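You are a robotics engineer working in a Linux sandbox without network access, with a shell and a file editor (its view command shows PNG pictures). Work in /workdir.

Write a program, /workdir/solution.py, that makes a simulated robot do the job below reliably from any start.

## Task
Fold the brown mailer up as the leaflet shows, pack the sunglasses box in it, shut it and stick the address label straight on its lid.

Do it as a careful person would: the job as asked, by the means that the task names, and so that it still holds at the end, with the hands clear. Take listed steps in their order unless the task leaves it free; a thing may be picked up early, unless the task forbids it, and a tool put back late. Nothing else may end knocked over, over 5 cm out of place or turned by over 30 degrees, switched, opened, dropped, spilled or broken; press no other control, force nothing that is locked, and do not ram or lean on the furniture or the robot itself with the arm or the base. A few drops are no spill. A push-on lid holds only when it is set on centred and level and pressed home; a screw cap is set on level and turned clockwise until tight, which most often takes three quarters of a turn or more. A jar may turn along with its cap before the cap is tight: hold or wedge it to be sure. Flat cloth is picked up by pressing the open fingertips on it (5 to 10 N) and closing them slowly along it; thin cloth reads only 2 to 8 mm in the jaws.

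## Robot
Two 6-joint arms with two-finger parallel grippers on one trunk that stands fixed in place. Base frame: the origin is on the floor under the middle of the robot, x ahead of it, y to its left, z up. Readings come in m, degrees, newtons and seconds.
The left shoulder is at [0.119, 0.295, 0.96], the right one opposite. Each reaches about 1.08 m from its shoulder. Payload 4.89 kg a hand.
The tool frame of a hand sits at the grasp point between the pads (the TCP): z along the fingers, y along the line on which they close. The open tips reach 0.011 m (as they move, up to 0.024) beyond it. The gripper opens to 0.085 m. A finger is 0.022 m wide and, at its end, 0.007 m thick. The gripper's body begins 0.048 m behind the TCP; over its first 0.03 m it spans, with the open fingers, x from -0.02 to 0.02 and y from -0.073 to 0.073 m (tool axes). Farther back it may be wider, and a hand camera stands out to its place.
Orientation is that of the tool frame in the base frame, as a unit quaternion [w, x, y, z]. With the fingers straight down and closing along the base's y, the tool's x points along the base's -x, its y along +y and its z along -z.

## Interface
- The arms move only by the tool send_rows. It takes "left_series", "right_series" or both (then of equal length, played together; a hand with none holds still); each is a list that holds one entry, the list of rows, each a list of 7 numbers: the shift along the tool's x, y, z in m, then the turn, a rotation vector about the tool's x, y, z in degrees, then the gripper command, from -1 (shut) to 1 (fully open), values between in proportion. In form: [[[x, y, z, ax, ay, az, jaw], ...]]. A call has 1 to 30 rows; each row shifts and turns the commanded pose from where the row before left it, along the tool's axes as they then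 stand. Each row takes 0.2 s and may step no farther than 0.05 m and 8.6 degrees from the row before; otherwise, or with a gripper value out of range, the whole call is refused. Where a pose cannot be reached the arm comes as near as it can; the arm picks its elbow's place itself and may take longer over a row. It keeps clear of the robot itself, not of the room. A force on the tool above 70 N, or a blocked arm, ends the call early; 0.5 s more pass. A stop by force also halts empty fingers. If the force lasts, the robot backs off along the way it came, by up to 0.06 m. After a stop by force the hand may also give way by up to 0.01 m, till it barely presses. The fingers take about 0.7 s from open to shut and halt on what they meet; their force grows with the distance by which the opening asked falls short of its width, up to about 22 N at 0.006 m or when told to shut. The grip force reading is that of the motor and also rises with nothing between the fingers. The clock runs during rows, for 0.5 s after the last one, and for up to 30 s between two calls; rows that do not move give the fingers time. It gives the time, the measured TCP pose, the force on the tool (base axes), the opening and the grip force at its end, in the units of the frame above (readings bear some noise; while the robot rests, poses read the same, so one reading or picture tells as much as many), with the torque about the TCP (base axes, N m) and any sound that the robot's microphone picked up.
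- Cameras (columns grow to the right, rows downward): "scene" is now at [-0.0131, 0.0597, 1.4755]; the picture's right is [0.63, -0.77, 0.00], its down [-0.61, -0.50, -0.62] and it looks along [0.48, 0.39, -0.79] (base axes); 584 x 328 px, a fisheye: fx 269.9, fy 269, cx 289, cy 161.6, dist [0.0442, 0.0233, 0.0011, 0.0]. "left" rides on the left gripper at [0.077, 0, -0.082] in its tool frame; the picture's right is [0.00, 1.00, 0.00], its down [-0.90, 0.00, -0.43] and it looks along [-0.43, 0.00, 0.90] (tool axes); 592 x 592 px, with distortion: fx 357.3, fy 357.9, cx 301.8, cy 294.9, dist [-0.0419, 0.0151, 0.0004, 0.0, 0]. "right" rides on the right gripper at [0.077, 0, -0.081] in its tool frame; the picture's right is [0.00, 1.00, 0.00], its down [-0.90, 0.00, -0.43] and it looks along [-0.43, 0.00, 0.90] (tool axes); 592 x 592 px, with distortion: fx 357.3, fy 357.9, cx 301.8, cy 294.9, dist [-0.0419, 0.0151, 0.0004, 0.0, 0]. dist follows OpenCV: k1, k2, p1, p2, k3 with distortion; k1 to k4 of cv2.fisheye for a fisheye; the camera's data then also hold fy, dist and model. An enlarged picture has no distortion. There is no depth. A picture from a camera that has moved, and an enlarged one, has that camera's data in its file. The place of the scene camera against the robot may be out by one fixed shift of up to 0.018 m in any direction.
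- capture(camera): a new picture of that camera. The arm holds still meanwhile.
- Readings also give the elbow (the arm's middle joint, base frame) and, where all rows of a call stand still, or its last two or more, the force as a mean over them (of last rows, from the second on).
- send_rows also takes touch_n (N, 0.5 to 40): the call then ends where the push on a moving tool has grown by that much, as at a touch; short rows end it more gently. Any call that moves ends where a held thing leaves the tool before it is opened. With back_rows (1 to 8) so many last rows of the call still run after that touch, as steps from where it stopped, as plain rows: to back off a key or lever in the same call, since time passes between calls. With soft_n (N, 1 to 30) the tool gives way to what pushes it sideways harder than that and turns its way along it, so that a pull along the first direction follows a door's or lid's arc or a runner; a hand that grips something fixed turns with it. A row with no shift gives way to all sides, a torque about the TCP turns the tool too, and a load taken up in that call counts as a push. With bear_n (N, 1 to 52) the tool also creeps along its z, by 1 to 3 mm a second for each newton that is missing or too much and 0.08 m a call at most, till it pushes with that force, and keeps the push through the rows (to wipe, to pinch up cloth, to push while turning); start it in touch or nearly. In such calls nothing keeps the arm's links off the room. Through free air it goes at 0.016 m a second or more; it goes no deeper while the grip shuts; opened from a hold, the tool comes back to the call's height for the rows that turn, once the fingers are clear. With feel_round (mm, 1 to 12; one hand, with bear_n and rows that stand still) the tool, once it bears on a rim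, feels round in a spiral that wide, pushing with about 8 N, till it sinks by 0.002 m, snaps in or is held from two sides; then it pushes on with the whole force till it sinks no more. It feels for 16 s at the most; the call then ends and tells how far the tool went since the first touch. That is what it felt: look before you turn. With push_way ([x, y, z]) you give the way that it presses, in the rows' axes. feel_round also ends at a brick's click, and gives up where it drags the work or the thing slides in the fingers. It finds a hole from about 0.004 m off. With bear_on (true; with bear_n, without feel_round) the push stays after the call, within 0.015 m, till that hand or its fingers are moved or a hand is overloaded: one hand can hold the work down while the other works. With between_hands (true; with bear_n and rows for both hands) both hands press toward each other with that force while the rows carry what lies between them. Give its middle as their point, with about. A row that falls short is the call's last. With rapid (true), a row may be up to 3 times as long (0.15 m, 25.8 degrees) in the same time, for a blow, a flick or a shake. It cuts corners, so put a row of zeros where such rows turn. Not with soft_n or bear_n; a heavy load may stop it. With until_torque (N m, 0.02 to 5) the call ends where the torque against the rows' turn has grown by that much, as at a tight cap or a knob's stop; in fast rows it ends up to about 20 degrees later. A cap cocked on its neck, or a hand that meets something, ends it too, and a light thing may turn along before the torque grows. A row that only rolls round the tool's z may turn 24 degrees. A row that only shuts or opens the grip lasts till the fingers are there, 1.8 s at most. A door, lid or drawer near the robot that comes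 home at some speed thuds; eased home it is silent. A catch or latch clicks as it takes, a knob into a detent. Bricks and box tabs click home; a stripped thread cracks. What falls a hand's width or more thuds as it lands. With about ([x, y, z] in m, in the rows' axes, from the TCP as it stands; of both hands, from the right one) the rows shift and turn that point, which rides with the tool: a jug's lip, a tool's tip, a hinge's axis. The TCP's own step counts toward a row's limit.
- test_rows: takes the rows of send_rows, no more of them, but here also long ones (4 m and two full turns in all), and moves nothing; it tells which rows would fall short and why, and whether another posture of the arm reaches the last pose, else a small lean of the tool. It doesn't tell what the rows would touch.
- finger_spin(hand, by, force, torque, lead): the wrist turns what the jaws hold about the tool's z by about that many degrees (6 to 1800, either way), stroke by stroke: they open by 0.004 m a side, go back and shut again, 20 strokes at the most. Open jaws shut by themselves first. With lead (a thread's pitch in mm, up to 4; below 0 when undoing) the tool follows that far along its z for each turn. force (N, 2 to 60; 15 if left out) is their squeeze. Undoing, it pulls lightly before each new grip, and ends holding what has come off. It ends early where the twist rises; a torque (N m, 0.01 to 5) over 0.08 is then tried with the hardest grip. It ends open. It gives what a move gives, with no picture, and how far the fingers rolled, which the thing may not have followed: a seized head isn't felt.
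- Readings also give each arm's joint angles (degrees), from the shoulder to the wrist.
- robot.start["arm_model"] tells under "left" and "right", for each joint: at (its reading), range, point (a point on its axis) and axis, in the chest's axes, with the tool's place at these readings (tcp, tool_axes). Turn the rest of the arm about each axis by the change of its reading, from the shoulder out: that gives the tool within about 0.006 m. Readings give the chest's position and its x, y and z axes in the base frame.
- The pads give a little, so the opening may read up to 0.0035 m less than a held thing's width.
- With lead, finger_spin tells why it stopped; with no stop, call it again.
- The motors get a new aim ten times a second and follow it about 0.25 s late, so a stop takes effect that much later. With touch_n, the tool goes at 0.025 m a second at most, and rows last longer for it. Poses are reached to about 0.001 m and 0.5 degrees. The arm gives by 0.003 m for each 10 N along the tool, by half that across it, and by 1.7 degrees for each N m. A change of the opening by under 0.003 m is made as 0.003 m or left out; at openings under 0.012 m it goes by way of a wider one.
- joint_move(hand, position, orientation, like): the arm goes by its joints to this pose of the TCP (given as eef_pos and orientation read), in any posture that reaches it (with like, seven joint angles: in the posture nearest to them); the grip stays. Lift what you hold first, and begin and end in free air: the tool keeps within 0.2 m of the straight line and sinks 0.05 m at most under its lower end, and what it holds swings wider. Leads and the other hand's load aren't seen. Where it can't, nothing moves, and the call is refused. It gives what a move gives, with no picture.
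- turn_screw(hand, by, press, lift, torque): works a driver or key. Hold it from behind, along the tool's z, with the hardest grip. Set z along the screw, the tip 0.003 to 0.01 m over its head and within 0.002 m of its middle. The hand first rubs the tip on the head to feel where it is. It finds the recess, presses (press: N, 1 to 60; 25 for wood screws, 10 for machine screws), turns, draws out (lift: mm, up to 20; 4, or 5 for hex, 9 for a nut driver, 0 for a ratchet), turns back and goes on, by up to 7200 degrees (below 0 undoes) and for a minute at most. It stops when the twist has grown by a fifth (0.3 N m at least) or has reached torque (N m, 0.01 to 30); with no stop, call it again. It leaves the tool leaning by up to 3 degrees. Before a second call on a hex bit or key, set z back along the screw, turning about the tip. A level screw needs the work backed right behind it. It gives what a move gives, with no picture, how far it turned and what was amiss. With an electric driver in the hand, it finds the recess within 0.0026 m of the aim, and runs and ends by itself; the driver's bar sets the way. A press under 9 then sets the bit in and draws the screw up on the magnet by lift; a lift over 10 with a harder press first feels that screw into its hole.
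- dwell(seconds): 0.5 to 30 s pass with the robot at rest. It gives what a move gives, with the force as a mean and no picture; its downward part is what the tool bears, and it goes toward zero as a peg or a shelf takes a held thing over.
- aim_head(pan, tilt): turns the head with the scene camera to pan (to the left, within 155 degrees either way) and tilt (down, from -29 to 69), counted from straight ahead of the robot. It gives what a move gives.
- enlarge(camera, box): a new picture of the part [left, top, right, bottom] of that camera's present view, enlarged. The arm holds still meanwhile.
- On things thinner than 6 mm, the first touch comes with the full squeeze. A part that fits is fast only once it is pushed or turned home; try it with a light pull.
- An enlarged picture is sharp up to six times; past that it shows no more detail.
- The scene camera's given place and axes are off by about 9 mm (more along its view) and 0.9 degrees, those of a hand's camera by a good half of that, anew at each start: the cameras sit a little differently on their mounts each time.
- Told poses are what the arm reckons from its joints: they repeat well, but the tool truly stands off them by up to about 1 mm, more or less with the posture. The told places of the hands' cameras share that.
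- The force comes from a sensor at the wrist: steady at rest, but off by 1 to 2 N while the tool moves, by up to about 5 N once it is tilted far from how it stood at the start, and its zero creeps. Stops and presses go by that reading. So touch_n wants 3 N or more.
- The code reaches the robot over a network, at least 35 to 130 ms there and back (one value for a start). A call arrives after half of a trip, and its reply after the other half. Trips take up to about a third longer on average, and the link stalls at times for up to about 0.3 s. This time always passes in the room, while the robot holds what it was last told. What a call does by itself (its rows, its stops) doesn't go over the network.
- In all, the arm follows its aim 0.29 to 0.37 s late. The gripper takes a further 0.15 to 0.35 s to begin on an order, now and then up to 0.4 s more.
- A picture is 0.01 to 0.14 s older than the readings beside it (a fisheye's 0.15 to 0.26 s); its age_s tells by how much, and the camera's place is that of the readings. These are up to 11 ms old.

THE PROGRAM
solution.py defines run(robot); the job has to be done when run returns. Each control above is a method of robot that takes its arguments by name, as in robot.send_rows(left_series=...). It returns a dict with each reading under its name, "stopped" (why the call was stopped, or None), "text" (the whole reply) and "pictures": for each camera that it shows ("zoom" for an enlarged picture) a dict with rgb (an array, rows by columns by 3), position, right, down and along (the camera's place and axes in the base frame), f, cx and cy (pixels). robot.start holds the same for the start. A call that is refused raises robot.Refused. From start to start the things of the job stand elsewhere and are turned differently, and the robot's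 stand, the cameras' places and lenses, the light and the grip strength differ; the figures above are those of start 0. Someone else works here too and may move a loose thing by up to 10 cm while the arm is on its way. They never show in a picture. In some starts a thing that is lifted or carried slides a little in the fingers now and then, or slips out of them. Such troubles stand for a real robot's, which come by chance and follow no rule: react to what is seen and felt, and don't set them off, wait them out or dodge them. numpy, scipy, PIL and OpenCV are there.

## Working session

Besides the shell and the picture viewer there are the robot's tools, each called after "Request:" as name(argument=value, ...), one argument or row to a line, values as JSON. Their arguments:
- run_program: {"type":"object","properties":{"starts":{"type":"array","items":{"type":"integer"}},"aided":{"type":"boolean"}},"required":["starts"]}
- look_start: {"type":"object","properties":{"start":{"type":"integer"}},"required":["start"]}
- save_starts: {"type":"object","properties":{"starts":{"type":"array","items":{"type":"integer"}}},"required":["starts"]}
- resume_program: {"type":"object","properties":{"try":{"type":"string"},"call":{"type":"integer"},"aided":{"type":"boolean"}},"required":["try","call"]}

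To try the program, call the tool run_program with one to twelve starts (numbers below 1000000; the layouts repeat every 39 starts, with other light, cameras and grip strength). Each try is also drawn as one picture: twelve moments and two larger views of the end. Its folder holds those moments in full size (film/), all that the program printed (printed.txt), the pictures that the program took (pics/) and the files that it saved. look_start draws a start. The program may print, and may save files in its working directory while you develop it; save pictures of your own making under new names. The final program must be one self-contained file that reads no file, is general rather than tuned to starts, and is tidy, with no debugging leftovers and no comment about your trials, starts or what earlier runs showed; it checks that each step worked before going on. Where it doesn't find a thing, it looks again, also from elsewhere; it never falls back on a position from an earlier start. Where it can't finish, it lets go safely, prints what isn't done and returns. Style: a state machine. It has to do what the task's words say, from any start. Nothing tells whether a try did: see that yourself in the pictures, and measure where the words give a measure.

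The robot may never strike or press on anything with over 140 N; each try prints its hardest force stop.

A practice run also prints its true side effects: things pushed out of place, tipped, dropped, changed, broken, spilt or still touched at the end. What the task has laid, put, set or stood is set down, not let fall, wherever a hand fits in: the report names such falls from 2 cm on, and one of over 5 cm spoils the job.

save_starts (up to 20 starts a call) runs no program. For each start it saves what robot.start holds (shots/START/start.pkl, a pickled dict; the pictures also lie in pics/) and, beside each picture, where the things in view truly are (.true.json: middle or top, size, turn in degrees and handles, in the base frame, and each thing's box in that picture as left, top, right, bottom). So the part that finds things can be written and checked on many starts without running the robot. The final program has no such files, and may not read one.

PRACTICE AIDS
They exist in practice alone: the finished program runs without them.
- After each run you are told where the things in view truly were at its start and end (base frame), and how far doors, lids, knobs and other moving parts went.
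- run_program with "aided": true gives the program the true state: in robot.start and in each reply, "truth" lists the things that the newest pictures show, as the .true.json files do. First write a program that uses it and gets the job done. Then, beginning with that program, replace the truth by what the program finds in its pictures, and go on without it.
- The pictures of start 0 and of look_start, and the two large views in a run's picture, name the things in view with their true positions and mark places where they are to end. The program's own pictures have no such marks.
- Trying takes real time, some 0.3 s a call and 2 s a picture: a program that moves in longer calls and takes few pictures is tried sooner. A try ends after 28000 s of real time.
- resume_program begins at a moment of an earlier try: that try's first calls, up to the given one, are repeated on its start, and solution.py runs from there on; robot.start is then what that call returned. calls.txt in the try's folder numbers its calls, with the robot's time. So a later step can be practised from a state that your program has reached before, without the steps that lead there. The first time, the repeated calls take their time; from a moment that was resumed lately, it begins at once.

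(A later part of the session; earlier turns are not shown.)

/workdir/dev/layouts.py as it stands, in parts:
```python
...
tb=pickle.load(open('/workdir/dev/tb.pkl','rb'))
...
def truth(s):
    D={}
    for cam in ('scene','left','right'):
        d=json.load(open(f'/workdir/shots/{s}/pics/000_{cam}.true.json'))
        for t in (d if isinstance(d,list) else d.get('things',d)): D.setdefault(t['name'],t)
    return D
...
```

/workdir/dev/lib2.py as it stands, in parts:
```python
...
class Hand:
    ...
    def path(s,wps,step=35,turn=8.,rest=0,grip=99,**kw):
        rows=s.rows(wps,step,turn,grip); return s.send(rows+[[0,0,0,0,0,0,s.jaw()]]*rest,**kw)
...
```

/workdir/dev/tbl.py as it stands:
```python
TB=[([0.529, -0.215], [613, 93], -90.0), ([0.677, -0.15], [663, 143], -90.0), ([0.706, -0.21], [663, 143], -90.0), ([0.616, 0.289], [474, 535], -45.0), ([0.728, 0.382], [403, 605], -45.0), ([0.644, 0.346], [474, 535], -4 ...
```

```bash
cd /workdir && cat dev/fake_eyes.py dev/tbl2.py dev/dry2.py dev/layouts.py
```

```text
class FreeMap:
    cell = 4.0
    def __init__(self, bench):
        self.bench = bench; self.cells = np.ones((200, 240), bool)
    def cell_of(self, points):
        return (self.bench.into(points)[..., :2] + (900, 280)) / self.cell

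TRUTH_NAMES={'front':'front wall','back':'back wall','lid':'lid','tuck':'tuck flap'}
for s_,n_ in((-1,'left'),(1,'right')):
    for k_,v_ in (('front ear','front ear'),('back ear','back ear'),('outer','outer wall'),('top','wall top'),('inner','inner wall'),('wing','lid wing')): TRUTH_NAMES[k_,s_]=n_+' '+v_
class Eyes:
    """stand-in that reads the truth; takes the pictures that the real one will take"""
    def __init__(s, rig): s.rig=rig; s.T={}; s.keep(rig.readings)
    def keep(s, r):
        for t in r.get('truth',[]): s.T[t['name']]=t
    def frame(s, n): t=s.T[n]; return Frame(np.array(t['centre'])*1000,t['yaw'])
    def snap(s, hand): r=s.rig.robot.capture(camera=hand.name); s.keep(r)
    def overview(s): r=s.rig.robot.capture(camera='scene'); s.keep(r)
    def zoom(s, P, half=60):
        pic=s.rig.robot.start['pictures']['scene']; d=np.array(P)/1000-pic['position']; x,y,z=d@pic['right'],d@pic['down'],d@pic['along']
        r=np.hypot(x,y); th=np.arctan2(r,z); k=pic['dist']; td=th*(1+k[0]*th**2+k[1]*th**4)
        u=int(np.clip(pic['cx']+pic['f']*x/r*td,half,584-half)); v=int(np.clip(pic['cy']+pic['f']*y/r*td,half,328-half))
        s.keep(s.rig.robot.enlarge(camera='scene',box=[u-half,v-half,u+half,v+half]))
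    def all(s,P,name,half=60):
        s.T.pop(name,None)
        for h in s.rig.hands: s.snap(h)
        s.zoom(P,half)
    def find_blank(s): s.start=s.frame('brown mailer'); return s.start
    def calibrate(s, views, frame): s.zoom(frame.out((0,70,0)),85); return s.frame('brown mailer')
    def bench(s, views, mailer):
        k=min(TB,key=lambda k:length(np.array(k[0])-s.start.centre[:2])+abs(wrap(k[1]-s.start.yaw))); T=Frame(k[2],k[3]); bench=T.moved(728,-162); F=FreeMap(bench); c=np.zeros(F.cells.shape,np.uint8)
        for P in (T.out(block((-500,-135,0),(30,420,1))[0]),T.out(block((0,290,0),(900,600,1))[0]),s.frame('address label').out(block((-57,-50,0),(57,86,1))[0])): cv2.fillPoly(c,[F.cell_of(P).astype(np.int32)],1)
        F.cells=c==0; return bench,F
    def find_box(s, views): return s.frame('sunglasses box')
    def find_feeder(s, views): return s.frame('address label')
    def mailer(s, frame, folds):
        s.all(frame.out((0,40,40)),'brown mailer',75); folds=dict(folds)
        for k,n in TRUTH_NAMES.items():
            if 'brown mailer '+n in s.T: folds[k]=s.T.pop('brown mailer '+n)['now']
        return (s.frame('brown mailer') if 'brown mailer' in s.T else frame),folds
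    def box(s, frame): s.all(frame.out((0,0,20)),'sunglasses box',45); return s.frame('sunglasses box') if 'sunglasses box' in s.T else frame
    def feeder(s, frame): s.all(frame.out((0,0,60)),'address label',45); return s.frame('address label') if 'address label' in s.T else frame
    def hanging_label(s, hand, frame, guess):
        s.all(frame.out((0,50,150)),'address label',45)
        if 'address label' not in s.T: return (*guess,0)
        t=s.T['address label']; d=frame.into(np.array(t['centre'])*1000)-hand.tip; h=(t['foot_top_z'][1]-t['foot_top_z'][0])*1000
        a=np.clip((h-101)/1.7,0,10); d=turned(-V*a)@d; return d[0],-d[2],a

TB=[([581, 401], -97.0, [438, 570], -45.0), ([642, 358], 13.0, [403, 605], -45.0), ([529, -215], -86.0, [613, 93], -90.0), ([691, -235], 24.0, [663, 143], -90.0), ([629, -250], -78.0, [663, 43], -90.0), ([680, 354], -67.0, [474, 535], -45.0), ([593, 406], -64.0, [403, 605], -45.0), ([659, 333], -61.0, [474, 535], -45.0), ([677, -150], -100.0, [663, 143], -90.0), ([644, 346], -92.0, [474, 535], -45.0), ([593, -230], -78.0, [613, 93], -90.0), ([731, 360], -45.0, [509, 570], -45.0), ([730, 396], 37.0, [403, 605], -45.0), ([649, 355], -6.0, [403, 605], -45.0), ([688, 315], -30.0, [474, 535], -45.0), ([717, -236], -54.0, [663, 43], -90.0), ([660, 323], -39.0, [438, 570], -45.0), ([748, 467], 18.0, [438, 641], -45.0), ([623, -247], -62.0, [663, 93], -90.0), ([706, -210], -29.0, [663, 143], -90.0), ([661, 353], -31.0, [474, 605], -45.0), ([654, 323], -63.0, [438, 570], -45.0), ([728, 382], 55.0, [403, 605], -45.0), ([696, -149], -62.0, [663, 143], -90.0), ([620, 316], -49.0, [438, 570], -45.0), ([650, -198], -80.0, [663, 93], -90.0), ([645, 309], -63.0, [474, 535], -45.0), ([634, 308], -26.0, [403, 605], -45.0), ([597, -265], -59.0, [613, 93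], -90.0), ([746, -233], -29.0, [663, 93], -90.0), ([637, -229], -80.0, [663, 93], -90.0), ([618, -133], -80.0, [613, 143], -90.0), ([633, 438], -53.0, [438, 641], -45.0), ([618, 292], -43.0, [474, 535], -45.0), ([601, 347], -17.0, [403, 605], -45.0), ([616, 289], -51.0, [474, 535], -45.0), ([693, 417], 37.0, [403, 605], -45.0), ([687, 287], -35.0, [474, 535], -45.0), ([675, 346], -19.0, [438, 570], -45.0)]
"""offline dry run of src/: python dev/dry2.py [layouts]"""
import sys,os,pickle,numpy as np
sys.path.insert(0,'/workdir/dev'); import card; from dry import body,dbox; from kin import Arm; from layouts import tb,truth
from scipy.spatial.transform import Rotation as Rot
from scipy.spatial.distance import cdist
W='/workdir/'
g={}
for f in ('src/a_geometry.py','src/b_hand.py','dev/tbl2.py','dev/fake_eyes.py','src/d_job.py'): exec(compile(open(W+f).read(),f,'exec'),g)
Frame=g['Frame']; E0=g['Eyes']
class Eyes(E0):
    def snap(s,*a): pass
    overview=zoom=all=snap
    def mailer(s,f,folds): return f,folds
    def box(s,f): return f
    feeder=box
    def hanging_label(s,h,f,guess): return guess[0],guess[1],4
    def settled(s,*a): return True
g['Eyes']=Eyes
KEY={'front':'fw','back':'bw','lid':'lid','tuck':'tuck'}
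for s_,k in((-1,'l'),(1,'r')):
    for a,b in(('front ear','fe'),('back ear','be'),('outer','ow'),('top','wt'),('inner','iw'),('wing','wing')): KEY[a,s_]=k+b
SKIP={'lift_back':'all','raise_back':'bw lid tuck Nwing Fwing','raise_front':'fw','fold_ears':'Sbe Sfe Swing','raise_side':'Sow Swt Siw','roll_side':'Sow Swt Siw Sbe Sfe','crease_tuck':'tuck','fold_wing':'Swing','shut':'lid tuck lwing rwing','align':'all','rub_label':'lid'}
class Dry:
    class Refused(Exception): pass
    def __init__(s,n):
        s.start=dict(pickle.load(open(f'{W}shots/{n}/start.pkl','rb'))); o,y=tb[n]; s.T=Frame(o*1000,y); s.start['truth']=list(truth(n).values())
        s.pose={}; s.g={}; s.B={}
        for h in('left','right'):
            w,x,y,z=s.start[h+'_orientation']; s.pose[h]=np.array(s.start[h+'_eef_pos']),Rot.from_quat([x,y,z,w]).as_matrix(); s.g[h]=85; s.B[h]=body(h,*s.pose[h],85)
        s.n=s.t=0; s.out=[]; s.A=None
    def reply(s,stopped=None):
        r=dict(stopped=stopped,text='heard: click, click',time=s.t)
        for h,(p,R) in s.pose.items():
            x,y,z,w=Rot.from_matrix(R).as_quat(); r.update({h+'_eef_pos':p,h+'_orientation':[w,x,y,z],h+'_gripper_width':(53.7 if abs(s.g[h]-52)<.1 and s.state=='pack' else max(s.g[h],3))/1000,h+'_ft_force':[0,0,0],h+'_finger_force':5})
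        return r
    def send_rows(s,**kw):
        s.n+=1; worst={}; stop=None; J=s.job
        def note(k,v,lim):
            if v<lim: worst[k]=min(v,worst.get(k,1e9))
        h='left' if 'left_series' in kw else 'right'; rows=kw[h+'_series'][0]; assert len(rows)<=30
        A={KEY[k]:v for k,v in J.folds.items()}; lr=lambda k:'l' if k<0 else 'r'
        skip=SKIP.get(s.state,'').replace('S',lr(J.side)).replace('N','l').replace('F','r').split()
        P=[(n,card.points(n,A)) for n in card.PAN if n not in skip and not(n=='base' or n[1:] in('ow','wt','iw') and abs(A.get(n[0]+'ow',0))<5)]
        cp=np.vstack([p for n,p in P]); cn=sum([[n]*len(p) for n,p in P],[]); M=J.mailer; c,Mr=M.centre,M.axes
        held=J.near.carrying and J.pinch is not None and h==J.near.name
        if held and not s.held: p,R=s.pose[h]; s.held=(R.T@(c-p*1000),R.T@Mr)
        if not held: s.held=None
        z0=None
        for r in rows:
            s.t+=.2; p,R=s.pose[h]; assert np.linalg.norm(r[:3])<=.05 and np.linalg.norm(r[3:6])<=8.6,(s.state,r)
            same=not any(abs(x)>1e-9 for x in r[:6]) and abs((r[6]+1)*42.5-s.g[h])<.01
            p,R=p+R@r[:3],R@Rot.from_rotvec(r[3:6],degrees=True).as_matrix(); s.g[h]=(r[6]+1)*42.5; s.pose[h]=p,R
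            if same: continue
            s.B[h]=X,k,Q=body(h,p,R,s.g[h])
            for nm,lim in(('reach',8),('elbow',3),('shoulder',4),('roll',5),('wrist',15)): note(nm,Q[nm],lim)
            Y=s.B['left' if h=='right' else 'right'][0]
            note('arms',(cdist(X[:,:3],Y[:,:3])-X[:,3:]-Y[:,3]).min(),30)
            note('slab',dbox(np.vstack([X[:k],X[k+14:-3]]),(-200,-520,0),(170,520,800)),40)
            note('self',(cdist(X[:k,:3],X[k:k+26,:3])-X[k:k+26,3]).min(),25)
            T=np.c_[s.T.into(X[:,:3]),X[:,3]]; OB=[('board',(-500,-135,0),(30,200,12),5),('parts',(-400,-100,0),(10,200,55),10),('temples',(-200,120,0),(10,190,145),15),('wall',(728,-2000,-700),(900,900,2000),20)]
            for nm,lo,hi,lim in OB+[('table',(-500,-162,-40),(730,420,0),-1)]: note(nm,dbox(T,lo,hi),lim)
            T2=T.copy(); T2[:,1]-=.33*np.clip(T[:,2],0,215); note('leaflet',dbox(T2,(130,290,0),(480,330,215)),15)
            def things(X,pre=''):
                if J.feeder: note(pre+'feeder',dbox(np.c_[J.feeder.into(X[:,:3]),X[:,3]],(-57,-50 if s.state!='peel_label' else -20,0),(57,86,76 if s.state!='peel_label' else 74)),10 if s.state!='peel_label' else 1)
                if J.box and s.state not in('pack','fetch_box','make_room') and J.box.offset(M)[0]>30: note(pre+'teal',dbox(np.c_[J.box.into(X[:,:3]),X[:,3]],(-78,-27,0),(78,27,36)),10)
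            things(X)
            if s.state=='pack' and J.near.carrying and h==J.near.name:
                Z=(p*1000+np.array([(x,y,z) for x in np.linspace(-78,78,14) for y in(-27,27) for z in(8,42)])@R.T); note('TEAL/card',cdist(Z,cp@Mr.T+c).min()-1.5,5); note('TEAL/feeder',dbox(np.c_[J.feeder.into(Z),np.zeros(len(Z))],(-57,-50,0),(57,86,76)),10)
            if held:
                c=p*1000+R@s.held[0]; Mr=R@s.held[1]; Pw=np.vstack([card.points(n,A)[::3] for n in card.PAN])@Mr.T+c; Z=np.c_[Pw,np.zeros(len(Pw))]; things(Z,'card-')
                for nm,lo,hi in (('board',(-500,-135,0),(30,200,12)),('leaflet',(130,290,0),(480,330,215))): note('card-'+nm,dbox(np.c_[s.T.into(Pw),Z[:,3]],lo,hi),8)
                note('card-other',(cdist(Pw,Y[:,:3])-Y[:,3]).min(),30)
            if 'all' not in skip and not held:
                Pw=cp@Mr.T+c
                for part,(dd,j) in card.clear((Pw-p*1000)@R,s.g[h]).items():
                    if not(J.pinch and h==J.near.name or s.where().startswith(('take_hold','let_go'))) or cn[j]!='fw': note(part+'/'+cn[j],dd,1 if part in('pad','back') else 5)
                note('arm/card',(cdist(Pw[::3],X[k:,:3])-X[k:,3]).min(),15)
            if 'touch_n' in kw and r is rows[-3]: stop='touch'; break
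        s.t+=.6
        if worst: s.out.append((s.where()+h[0],worst))
        return s.reply(stop)
    def where(s):
        f=sys._getframe(1)
        while 'd_job' not in f.f_code.co_filename: f=f.f_back
        return '%s:%d'%(f.f_code.co_name,f.f_lineno)+('<'+s.state[:7] if f.f_code.co_name!=s.state else '')+' '
res={}
for n in map(int,sys.argv[1:] or (2,31,8,4,3,22,35,11,17,27)):
    d=Dry(n); d.held=None; d.job=J=g['Job'](d); d.state='survey'; moves=[]
    tb_,sb=J.turn_blank,J.slide_blank
    J.turn_blank=lambda t:(moves.append('%.0f'%t),tb_(t)); J.slide_blank=lambda p:(moves.append(str(d.T.into(p)[:2].round())),sb(p))
    while d.state!='done':
        try: d.state=getattr(J,d.state)()
        except g['Trouble'] as e: print(n,d.state,e); break
    print(n,'calls',d.n,'time %.0f'%d.t,' '.join(moves),'skew',[round(x) for x in J.near.pose])
    for k,w in d.out:
        for a,v in w.items(): e=res.setdefault(k,{}).setdefault(a,{}); e[n]=min(v,e.get(n,1e9))
for k,w in sorted(res.items(),key=lambda k:int(k[0].split(':')[1].split('<')[0].split()[0])): print(k,'; '.join('%s %.0f(%s)'%(a,min(e.values()),','.join(map(str,sorted(e,key=e.get)[:2]))+'+'*(len(e)>2)) for a,e in w.items()))
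import json,pickle,numpy as np
tb=pickle.load(open('/workdir/dev/tb.pkl','rb'))
tb.setdefault(3,(np.array([.663,.143]),-90.)); tb.setdefault(18,(np.array([.663,.093]),-90.))
def truth(s):
    D={}
    for cam in ('scene','left','right'):
        d=json.load(open(f'/workdir/shots/{s}/pics/000_{cam}.true.json'))
        for t in (d if isinstance(d,list) else d.get('things',d)): D.setdefault(t['name'],t)
    return D
def layout(s):
    D=truth(s); o,y=tb[s]; a=np.radians(y); R=np.array([[np.cos(a),-np.sin(a)],[np.sin(a),np.cos(a)]]); out={}
    for k,n in(('M','brown mailer'),('B','sunglasses box'),('L','address label')):
        t=D[n]; out[k]=np.r_[(np.array(t['centre'][:2])-o)*1000@R,(t['yaw']-y+180)%360-180]
    out['bases']=[(np.array([60,k*420])-o*1000)@R for k in(1,-1)]; out['fam']='A' if y==-45 else 'B'
    return out
def rect(p,x0,x1,y0,y1):
    a=np.radians(p[2]); R=np.array([[np.cos(a),-np.sin(a)],[np.sin(a),np.cos(a)]]); return np.array([(x0,y0),(x1,y0),(x1,y1),(x0,y1)])@R.T+p[:2]
if __name__=='__main__':
    np.set_printoptions(precision=0,suppress=True,linewidth=200)
    for s in sorted(range(39),key=lambda s:layout(s)['fam']):
        l=layout(s); b=rect(l['B'],-77.5,77.5,-27,27); f=rect(l['L'],-57,57,-20,86)
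        print(s,l['fam'],'M',l['M'],'B',l['B'],b[b[:,0].argmin()],'nmin %.0f'%b[:,1].min(),'F',f[f[:,0].argmin()],'nmin %.0f'%f[:,1].min(),l['bases'][0])
```

```bash
cd /workdir && python dev/layouts.py && time python dev/dry2.py 2>&1 | cut -c1-400
```

```text
0 A M [221. -18. -52.] B [598. -47. -67.] [542.  13.] nmin -129 F [594.  80.] nmin 72 [-161. -373.]
1 A M [344.  -6.  58.] B [611. -30. -45.] [537.   6.] nmin -104 F [516. 200.] nmin 115 [-112. -373.]
5 A M [274.  18. -22.] B [629.  32.  19.] [547.  32.] nmin -19 F [497. 183.] nmin 128 [-211. -374.]
6 A M [275.  -6. -19.] B [ 622.  -49. -164.] [540. -44.] nmin -96 F [514. 125.] nmin 39 [-112. -373.]
7 A M [274. -12. -16.] B [655. -39. -57.] [591.  11.] nmin -119 F [565. 180.] nmin 75 [-211. -374.]
9 A M [254. -13. -47.] B [589.  -8. 154.] [508.   2.] nmin -66 F [535. 167.] nmin 134 [-211. -374.]
11 A M [305.   8.   0.] B [626. -36. 157.] [544. -31.] nmin -91 F [465. 197.] nmin 99 [-211. -424.]
12 A M [379.  83.  82.] B [605. -17. -48.] [533.  23.] nmin -93 F [550. 103.] nmin 103 [-112. -373.]
13 A M [351.  -3.  39.] B [ 642.  -49. -152.] [561. -62.] nmin -110 F [542. 231.] nmin 126 [-112. -373.]
14 A M [307.  -4.  15.] B [695. -37. -98.] [ 658. -110.] nmin -118 F [494. 154.] nmin 111 [-211. -374.]
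16 A M [332. -18.   6.] B [633. -36.  41.] [557. -67.] nmin -107 F [476. 204.] nmin 171 [-161. -373.]
17 A M [342.  96.  63.] B [559. -83.  11.] [477. -72.] nmin -125 F [532.  63.] nmin 15 [-111. -424.]
20 A M [310. -46.  14.] B [622. -45. -48.] [550.  -6.] nmin -121 F [534. 139.] nmin 79 [-162. -424.]
21 A M [327. -22. -18.] B [617. -47. -46.] [544. -10.] nmin -122 F [541. 201.] nmin 141 [-161. -373.]
22 A M [387.  72. 100.] B [656. -71. -82.] [619.   2.] nmin -151 F [550. 103.] nmin 103 [-112. -373.]
24 A M [308. -51.  -4.] B [ 636.  -81. -165.] [555. -75.] nmin -127 F [577. 171.] nmin 70 [-161. -373.]
26 A M [281. -39. -18.] B [637. -42.  76.] [ 592. -110.] nmin -123 F [537. 174.] nmin 140 [-211. -374.]
27 A M [373. -47.  19.] B [643. -96. -15.] [ 562. -102.] nmin -142 F [437. 224.] nmin 135 [-112. -373.]
32 A M [281.  -6.  -8.] B [626. -74.  30.] [546. -89.] nmin -136 F [546. 202.] nmin 101 [-111. -424.]
33 A M [274. -70.   2.] B [643.  33. -89.] [615. 110.] nmin -45 F [471.  84.] nmin 76 [-211. -374.]
34 A M [322. -42.  28.] B [ 626.  -22. -140.] [549. -51.] nmin -92 F [497. 128.] nmin 79 [-112. -373.]
35 A M [274. -74.  -6.] B [630. -50.  86.] [ 598. -126.] nmin -129 F [497. 216.] nmin 115 [-211. -374.]
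36 A M [338.  72.  82.] B [619. -42. 116.] [561.  15.] nmin -124 F [503. 231.] nmin 128 [-112. -373.]
37 A M [326. -25.  10.] B [ 598.  -51. -101.] [ 557. -122.] nmin -132 F [487. 190.] nmin 84 [-211. -374.]
38 A M [326.   9.  26.] B [624. -18.  57.] [559. -69.] nmin -98 F [509. 167.] nmin 146 [-161. -373.]
2 B M [308. -84.   4.] B [618.  -5.  71.] [567. -69.] nmin -87 F [531. 224.] nmin 122 [-327. -553.]
3 B M [378.  28. 114.] B [658. -59. -87.] [627.  17.] nmin -138 F [542.  47.] nmin 43 [-277. -603.]
4 B M [293. -34.  12.] B [ 587. -126.  171.] [ 506. -141.] nmin -165 F [581.  38.] nmin 24 [-377. -603.]
8 B M [293.  14. -10.] B [576. -88.  23.] [494. -93.] nmin -143 F [504. 177.] nmin 81 [-277. -603.]
10 B M [323. -20.  12.] B [597.  -7.  76.] [552. -76.] nmin -89 F [493. 190.] nmin 103 [-327. -553.]
15 B M [279.  54.  36.] B [615. -40.  73.] [ 567. -106.] nmin -122 F [538. 190.] nmin 104 [-377. -603.]
18 B M [340. -40.  28.] B [ 624.  -36. -168.] [543. -26.] nmin -79 F [517. 112.] nmin 104 [-327. -603.]
19 B M [353.  43.  61.] B [588. -18. -18.] [506. -20.] nmin -68 F [549. 197.] nmin 92 [-277. -603.]
23 B M [292.  33.  28.] B [626. -65. 145.] [547. -43.] nmin -132 F [538. 182.] nmin 164 [-277. -603.]
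25 B M [291. -13.  10.] B [ 585.  -60. -156.] [503. -67.] nmin -116 F [543. 150.] nmin 116 [-327. -603.]
28 B M [358. -16.  31.] B [626. -27. -42.] [550.   5.] nmin -99 F [597. 201.] nmin 95 [-327. -553.]
29 B M [326.  83.  61.] B [603. -13. -49.] [532.  28.] nmin -89 F [569. 144.] nmin 138 [-327. -603.]
30 B M [322. -26.  10.] B [619. -31. 126.] [552.  16.] nmin -110 F [566. 131.] nmin 94 [-327. -603.]
31 B M [276.   5.  10.] B [625. -72. -35.] [546. -50.] nmin -139 F [548. 126.] nmin 112 [-277. -553.]
2 calls 242 time 653 -4 [ 277. -132.] skew [201, 0, 0]
31 calls 249 time 672 [ 276. -115.] -10 [ 277. -132.] skew [206, 0, 0]
8 calls 256 time 684 [ 283. -106.] 10 [ 277. -132.] skew [204, 0, 0]
4 calls 249 time 674 -12 [ 277. -132.] skew [195, 0, 0]
3 calls 278 time 738 -20 [346. -84.] -35 [ 319. -119.] -35 [ 281. -129.] -24 [ 277. -132.] skew [204, 0, 0]
22 calls 274 time 729 [347. -48.] -35 [339. -83.] -35 [ 280. -132.] -30 [ 277. -132.] skew [176, 0, 0]
35 calls 243 time 661 6 [ 277. -132.] skew [170, 0, 0]
11 calls 239 time 657 [ 277. -132.] skew [174, 0, 0]
17 calls 282 time 743 [332.  -4.] -10 [ 315. -120.] -20 [ 281. -134.] -33 [ 277. -132.] skew [180, 0, 0]
27 calls 251 time 678 [ 293. -107.] -19 [ 277. -132.] skew [176, 0, 0]
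hover:92<align r arms -69(3)
hover:92<align l arms -35(17)
shove_box:129<fetch_b l arms -5(11,27+); arm/card -40(11,35+)
shove_box:129<make_ro l arms -36(17)
shove_box:131<fetch_b l arms -1(11,35+); arm/card -32(22,35+)
shove_box:131<make_ro l arms -1(17)
shove_box:132<fetch_b l arms 27(17,11)
shove_box:132<make_ro l arms -38(17)
over_box:138<fetch_b l arms 15(27,22+)
over_box:138<make_ro l arms -33(17)
align:168 r arms -40(3)
align:168 l arms 3(17,11)
slide_blank:178<align r arms 30(3)
slide_blank:178<align l arms 11(17)
slide_blank:180<align r arms 28(3)
slide_blank:180<align l arms 20(17)
slide_blank:181<align r arms -5(3)
slide_blank:181<align l arms 4(17)
turn_blank:191<align r arms -38(3,4); board 2(3); parts 7(3)
turn_blank:191<align l board 2(17); parts 7(17)
turn_blank:194<align r arms -22(3,4); board -3(3); parts 0(3)
turn_blank:194<align l temples 11(17); board -3(17); parts 2(17)
turn_blank:196<align r arms -36(3)
turn_blank:196<align l temples 10(17)
lift_back:214 r arms 25(3)
lift_back:221 l table -3(3,2+)
lift_back:221 r table -3(22,11+)
lift_back:224 r wall 19(3,8+)
raise_back:249 r wall 18(3,8+)
raise_front:279 r table -3(2,8+)
raise_front:279 l table -3(11,35+)
raise_front:281 l slab 9(8,3+)
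raise_front:283 l slab 19(8,3+)
raise_front:293 r block/rwing 5(31,3+)
raise_front:293 l block/lwing 5(17,22+)
take_hold:309<present r link/lwing 3(4,8+)
take_hold:309<present l link/rwing 3(11,22+)
let_go:320<face_fr r link/lwing 3(8,31+)
let_go:320<face_fr l link/rwing 3(22,35+)
fold_ears:366 r arms 14(17,27+)
fold_ears:369 l parts 1(31,4+)
fold_ears:369 r arms 26(17,27+)
fold_ears:370 l parts -5(2,4+); link/fw 4(3,31+); arms 28(3,2+); slab 38(31)
fold_ears:370 r arms 21(17,27+); link/fw 4(22,27+); reach 6(17)
fold_ears:371 l arms 28(3,2+)
fold_ears:371 r arms 27(17,22+)
raise_side:387 l slab 15(31,2+)
raise_side:387 r slab 28(27,22)
raise_side:388 l slab 29(31,2)
roll_side:406 l slab 21(31,2)
roll_side:407 l slab 26(31,2); arms 5(3,4+)
roll_side:407 r arms 7(11,22+); reach 4(17)
roll_side:411 l arms 10(31,4+)
roll_side:411 r arms 10(27,11+); reach 6(17)
roll_side:416 l arms 25(2,4+)
roll_side:416 r arms 25(22,17+)
roll_side:418 l arms 28(3,31+)
roll_side:418 r arms 28(17,22+)
roll_side:420 r reach 5(17)
crease_tuck:438 l link/rwing 4(8,31+)
crease_tuck:438 r link/lwing 4(35,11+)
fold_wing:463 l link/lid -1(3,4+); pad/lid 1(3,4+)
fold_wing:463 r link/lid -1(11,17+); pad/lid 1(11,17+)
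fold_wing:464 l link/lid -1(3,2+); pad/lid 1(3,31+)
fold_wing:464 r pad/lid 1(17,11+); link/lid -1(11,17+)
pack:507 l arms 4(11,35)
pack:509 l arms 4(11,35)
pack:519 l arms 11(11)
pack:520 l arms -1(17,11+)
pack:522 r link/tuck -5(2,31+)
pack:522 l link/tuck -5(17,11+)
pack:523 r link/tuck -4(2,31+); arm/card 8(8,4+); link/lid 1(2,8+); link/fw -2(8,4+)
pack:523 l link/tuck -4(17,11+); arm/card 8(17,35+); link/lid 1(17,11+); link/fw -2(22,27+)
pack:525 r link/lid -2(2,4+); arm/card 8(8,4+)
pack:525 l link/lid -2(17,11+); arm/card 8(17,35+)
pack:526 r link/fw -0(8,4+); arm/card 9(8,4+); link/lid 4(8,4+); pad/fw 1(31,3+)
pack:526 l link/fw -0(22,27+); arm/card 9(17,35+); link/lid 4(17,11+); pad/fw 1(27,35+)
shut:551 l reach 3(11)
shut:556 r pad/fw -2(2,31+)
shut:556 l pad/fw -2(22,11+)
peel_label:596 l arms -26(17,22+); roll -2(27); wall 17(27)
peel_label:597 r wall 14(8)
peel_label:597 l arms -21(27,17+); roll -2(27); wall 19(27)
peel_label:603 r wall 12(8)
peel_label:603 l arms -38(27,22+); roll -5(27)
peel_label:604 l arms -31(27,22+); roll -2(27)
peel_label:605 l arms -19(27,11+); roll -0(27)
peel_label:606 l arms 16(17)
peel_label:608 l arms 16(17)
stick_label:626 r arms -14(8,2)
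stick_label:627 r arms 7(8)
stick_label:628 r arms 19(8)
stick_label:629 r arms 3(8,2)
real	1m16.636s
user	1m15.567s
sys	0m1.111s
```

View /workdir/start0/pics/000_scene.png

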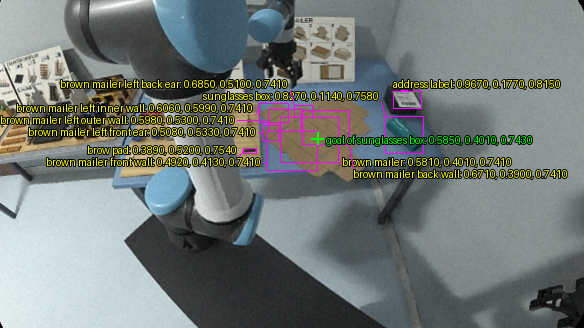

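```bash
cd /workdir && df -h . | tail -1; nproc; free -g | head -2; ls runs/041_start2 runs/041_start2/pics | head -40; cat runs/041_start2/pics/*zoom.json | head -c 900; echo; python - <<'E'
import sys; sys.path.insert(0,'dev')
from layouts import *
np.set_printoptions(precision=0,suppress=True,linewidth=200)
for s in (2,31,8):
    D=truth(s); o,y=tb[s]; a=np.radians(y); R=np.array([[np.cos(a),-np.sin(a)],[np.sin(a),np.cos(a)]])
    for n,t in D.items():
        if 'mailer' in n: continue
        print(s,n,(np.array(t['centre'][:2])-o)*1000@R,t.get('size'),t.get('foot_top_z'),(t.get('yaw',0)-y))
E
cat dev/dry.py | sed -n 1,45p; cat dev/kin.py
```

```text
/dev/vda        252G  1.8G   80G   3% /
2
               total        used        free      shared  buff/cache   available
Mem:               3           0           3           0           0           3
runs/041_start2:
calls.txt
film
film.png
log.txt
pics
printed.txt
solution.py

runs/041_start2/pics:
349_scene.json
349_scene.png
351_right.json
351_right.png
353_right.json
353_right.png
355_right.json
355_right.png
357_right.json
357_right.png
359_right.json
359_right.png
362_right.json
362_right.png
364_right.json
364_right.png
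366_right.json
366_right.png
368_right.json
368_right.png
370_right.json
370_right.png
371_zoom.json
371_zoom.png
{"position": [0.002, -0.0464, 1.4822], "right": [-0.466, -0.8848, 0.0], "down": [-0.6561, 0.3455, -0.6709], "along": [0.5936, -0.3126, -0.7415], "f": 2178.6, "cx": 612.3, "cy": 379.7, "age_s": 0.191}
2 sunglasses box [618.  -5.] [0.155, 0.054, 0.036] [0.74, 0.776] 71.0
2 address label [611. 158.] [0.1, 0.1, 0.0] [0.814, 0.816] 17.0
2 ear grip [0. 0.] [0.008, 0.012, 0.03] [0.749, 0.779] 0.0
2 brow pad [ -0. -70.] [0.044, 0.008, 0.011] [0.749, 0.76] 0.0
2 side shield [ 0. 73.] [0.003, 0.021, 0.041] [0.751, 0.792] 0.0
31 sunglasses box [625. -72.] [0.155, 0.054, 0.036] [0.74, 0.776] -35.0
31 address label [607. 139.] [0.1, 0.1, 0.0] [0.814, 0.816] -7.0
31 ear grip [0. 0.] [0.008, 0.012, 0.03] [0.749, 0.779] 0.0
31 brow pad [ -0. -70.] [0.044, 0.008, 0.011] [0.749, 0.76] 0.0
31 side shield [ 0. 73.] [0.003, 0.021, 0.041] [0.751, 0.792] 0.0
8 sunglasses box [576. -88.] [0.155, 0.054, 0.036] [0.74, 0.776] 23.0
8 address label [592. 123.] [0.1, 0.1, 0.0] [0.814, 0.816] 25.0
8 ear grip [0. 0.] [0.008, 0.012, 0.03] [0.749, 0.779] 0.0
8 brow pad [ -0. -70.] [0.044, 0.008, 0.011] [0.749, 0.76] 0.0
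8 side shield [ 0. 74.] [0.003, 0.021, 0.041] [0.751, 0.792] 0.0
8 left sport temple [ -6. 153.] [0.012, 0.015, 0.13] [0.751, 0.881] 0.0
"""offline dry run: python dev/dry.py '<body>' [layouts]  -> worst reach / clearances per call"""
import sys,os,re,pickle,numpy as np
sys.path.insert(0,'/workdir/dev'); from kin import Arm; import card
from scipy.spatial.transform import Rotation as Rot
from scipy.spatial.distance import cdist
os.chdir('/tmp')
tb=pickle.load(open('/workdir/dev/tb.pkl','rb'))
def tipz(g): return -32.6+np.sqrt(57.2**2-(g/2-5.5)**2)
def box(x,y,b,n=3):
    return np.array([(i,j,-k) for i in np.linspace(*x,n) for j in np.linspace(*y,n) for k in np.linspace(*b,n)])
FIX=np.vstack([box((-58,-30),(-20,20),(83,125)),box((65,100),(-14,14),(83,120)),box((20,65),(-12,12),(100,120)),box((-21,21),(-44,44),(48,100),4)]+[[(38*np.cos(a),38*np.sin(a),-b) for a in np.arange(0,6.28,.5) for b in (100,120,140)]])
def grip(g):
    t=tipz(g); P=[FIX]; k=g/85
    for b,y,x in ((-t,g/2+7,11),(-t+7,g/2+13.5,11),(-t+37,g/2+20,11),(25+10*k,30+48*k,15),(45,48+30*k,18),(65,66+12*k,18),(80+15*k,55+23*k,21)):
        P.append([(i*x,j*y,-b) for i in(-1,0,1) for j in(-1,1)])
    P.append([(i*11,j*g/2,t-d) for i in(-1,1) for j in(-1,1) for d in(0,18,37)])
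    return np.vstack(P)
def seg(a,b,r,n=6): return np.c_[np.linspace(a,b,n),np.full(n,r)]
def body(h,p,R,g):
    p=p*1000; z=R[:,2]; W=p-242*z; sg=1 if h=='left' else -1; S0=np.array([60,420*sg,960.]); D=W-S0
    a=np.arctan2(D[1],D[0])+sg*np.arcsin(min(1,133/np.hypot(*D[:2]))); rad=np.array([np.cos(a),np.sin(a),0]); lat=-sg*np.array([-np.sin(a),np.cos(a),0])
    d=np.cross(lat,z)*sg; sw=np.linalg.norm(d); d=-d/sw; W1=W+99.7*d; x,y=(W1-S0)@rad,(W1-S0)[2]; L=np.hypot(x,y)
    Lc=np.clip(L,40,816.9); el=180-np.degrees(np.arccos((425**2+392**2-Lc**2)/2/425/392)); sh=np.arctan2(y,x)+np.arccos((425**2+Lc**2-392**2)/2/425/Lc)
    E=S0+425*(rad*np.cos(sh)+np.array([0,0,np.sin(sh)]))+6*lat; F=W1-127*lat
    roll=np.degrees(np.arctan2(np.cross(d,R[:,0])@z,d@R[:,0])); G=p+grip(g)@R.T
    C=np.vstack([seg(S0+138*lat,E+131*lat,60,10),seg(E+150*lat,E-10*lat,60,4),seg(E,F,42,12),seg(F-20*lat,W1,42),seg(W1+20*d,W,42),seg(W-20*z,W+100*z,42),seg(S0-[0,0,100],S0+[0,0,10],62,3)])
    return np.vstack([np.c_[G,np.zeros(len(G))],C]),len(G),dict(reach=817-L,elbow=164-el,shoulder=95+90-np.degrees(sh),roll=175-abs(roll),wrist=np.degrees(np.arcsin(min(sw,1))))
def dbox(X,lo,hi):
    d=np.maximum(np.array(lo)-X[:,:3],X[:,:3]-np.array(hi)); return (np.linalg.norm(np.maximum(d,0),axis=1)+np.minimum(d.max(1),0)-X[:,3]).min()
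class Dry:
    class Refused(Exception): pass
    def __init__(s,n):
        s.start=dict(pickle.load(open(f'/workdir/shots/{n}/start.pkl','rb'))); o,y=tb[n]; a=np.radians(y)
        s.TR=Rot.from_euler('z',a).as_matrix(); s.To=np.array([o[0]*1000,o[1]*1000,740]); s.arm={h:Arm(h) for h in('left','right')}
        s.q={h:np.array(s.start[h+'_joint angles'])[[0,1,3,4,5,6]] for h in s.arm}; s.g={h:85. for h in s.arm}
        s.pose={h:s.arm[h].fk(s.q[h])[:2] for h in s.arm}; s.n=0; s.score=(99,''); s.m=[277,-132,0]; s.yaw=y; s.out=[]; s.t=0; s.lid=False
        s.B={h:body(h,*s.pose[h],85) for h in s.arm}; s.start=s.reply()
    def reply(s,stopped=None):
        c=(s.To+s.TR@s.m)/1000; r=dict(stopped=stopped,text='',time=s.t,truth=[dict(name='brown mailer',centre=c,yaw=s.yaw)])
        r['pictures']={'scene':dict(position=np.array([0,0,1.5]),right=[0,-1,0],down=[-1,0,0],along=[0,0,-1],dist=[0,0],cx=0,cy=0,f=100,rgb=np.zeros((300,500,3)))}
        for h,(p,R) in s.pose.items():
            x,y,z,w=Rot.from_matrix(R).as_quat(); r.update({h+'_eef_pos':p,h+'_orientation':[w,x,y,z],h+'_gripper_width':s.g[h]/1000,h+'_ft_force':[0,0,0],h+'_ft_torque':[0,0,0]})
        return r
    held=None
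    def place(s,G):
import numpy as np, pickle
from scipy.spatial.transform import Rotation as Rot
AM=pickle.load(open('/workdir/shots/0/start.pkl','rb'))['arm_model']
IDX=[0,1,3,4,5,6]
def rod(a,t):
    K=np.array([[0,-a[2],a[1]],[a[2],0,-a[0]],[-a[1],a[0],0]]); return np.eye(3)+np.sin(t)*K+(1-np.cos(t))*K@K
class Arm:
    def __init__(s,h,am=AM):
        m=am[h]; s.h=h
        s.at=np.array(m['at'])[IDX]; s.rng=np.array(m['range'])[IDX]
        s.pt=np.array(m['point'])[IDX]+[0,0,.96]; ax=np.array(m['axis'])[IDX]; s.ax=ax/np.linalg.norm(ax,axis=1)[:,None]
        s.tcp=np.array(m['tcp'])+[0,0,.96]; s.R=Rot.from_matrix(np.array(m['tool_axes']).T).as_matrix()
    def fk(s,q):
        R=np.eye(3); t=np.zeros(3); P=[];A=[]
        for i in range(6):
            P.append(R@s.pt[i]+t); A.append(R@s.ax[i])
            Ri=rod(s.ax[i],np.radians(q[i]-s.at[i])); t=t+R@(s.pt[i]-Ri@s.pt[i]); R=R@Ri
        return R@s.tcp+t,R@s.R,np.array(P),np.array(A)
    def ik(s,p,R,q0,it=40):
        q=np.array(q0,float)
        for _ in range(it):
            pc,Rc,P,A=s.fk(q)
            e=np.r_[p-pc,0.3*Rot.from_matrix(R@Rc.T).as_rotvec()]
            n=np.linalg.norm(e)
            if n<2e-5: break
            if n>0.1: e*=0.1/n
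            J=np.vstack([np.cross(A,pc-P).T,0.3*A.T])
            q=np.clip(q+np.degrees(J.T@np.linalg.solve(J@J.T+1e-5*np.eye(6),e)),s.rng[:,0],s.rng[:,1])
        return q,n
HOME={'left':[0,10,100,110,90,0],'right':[0,10,100,110,90,0]}
if __name__=='__main__':
    np.set_printoptions(precision=4,suppress=True)
    a=Arm('left'); p,R,P,A=a.fk([30.9,47.9,96.7,166.8,61.7,40.5]); print(p,Rot.from_matrix(R).as_quat(),P)
    a=Arm('right'); p,R,P,A=a.fk([-22.1,-37.3,158.6,150.1,80.6,-59.3]); print(p,Rot.from_matrix(R).as_quat(),P)
```

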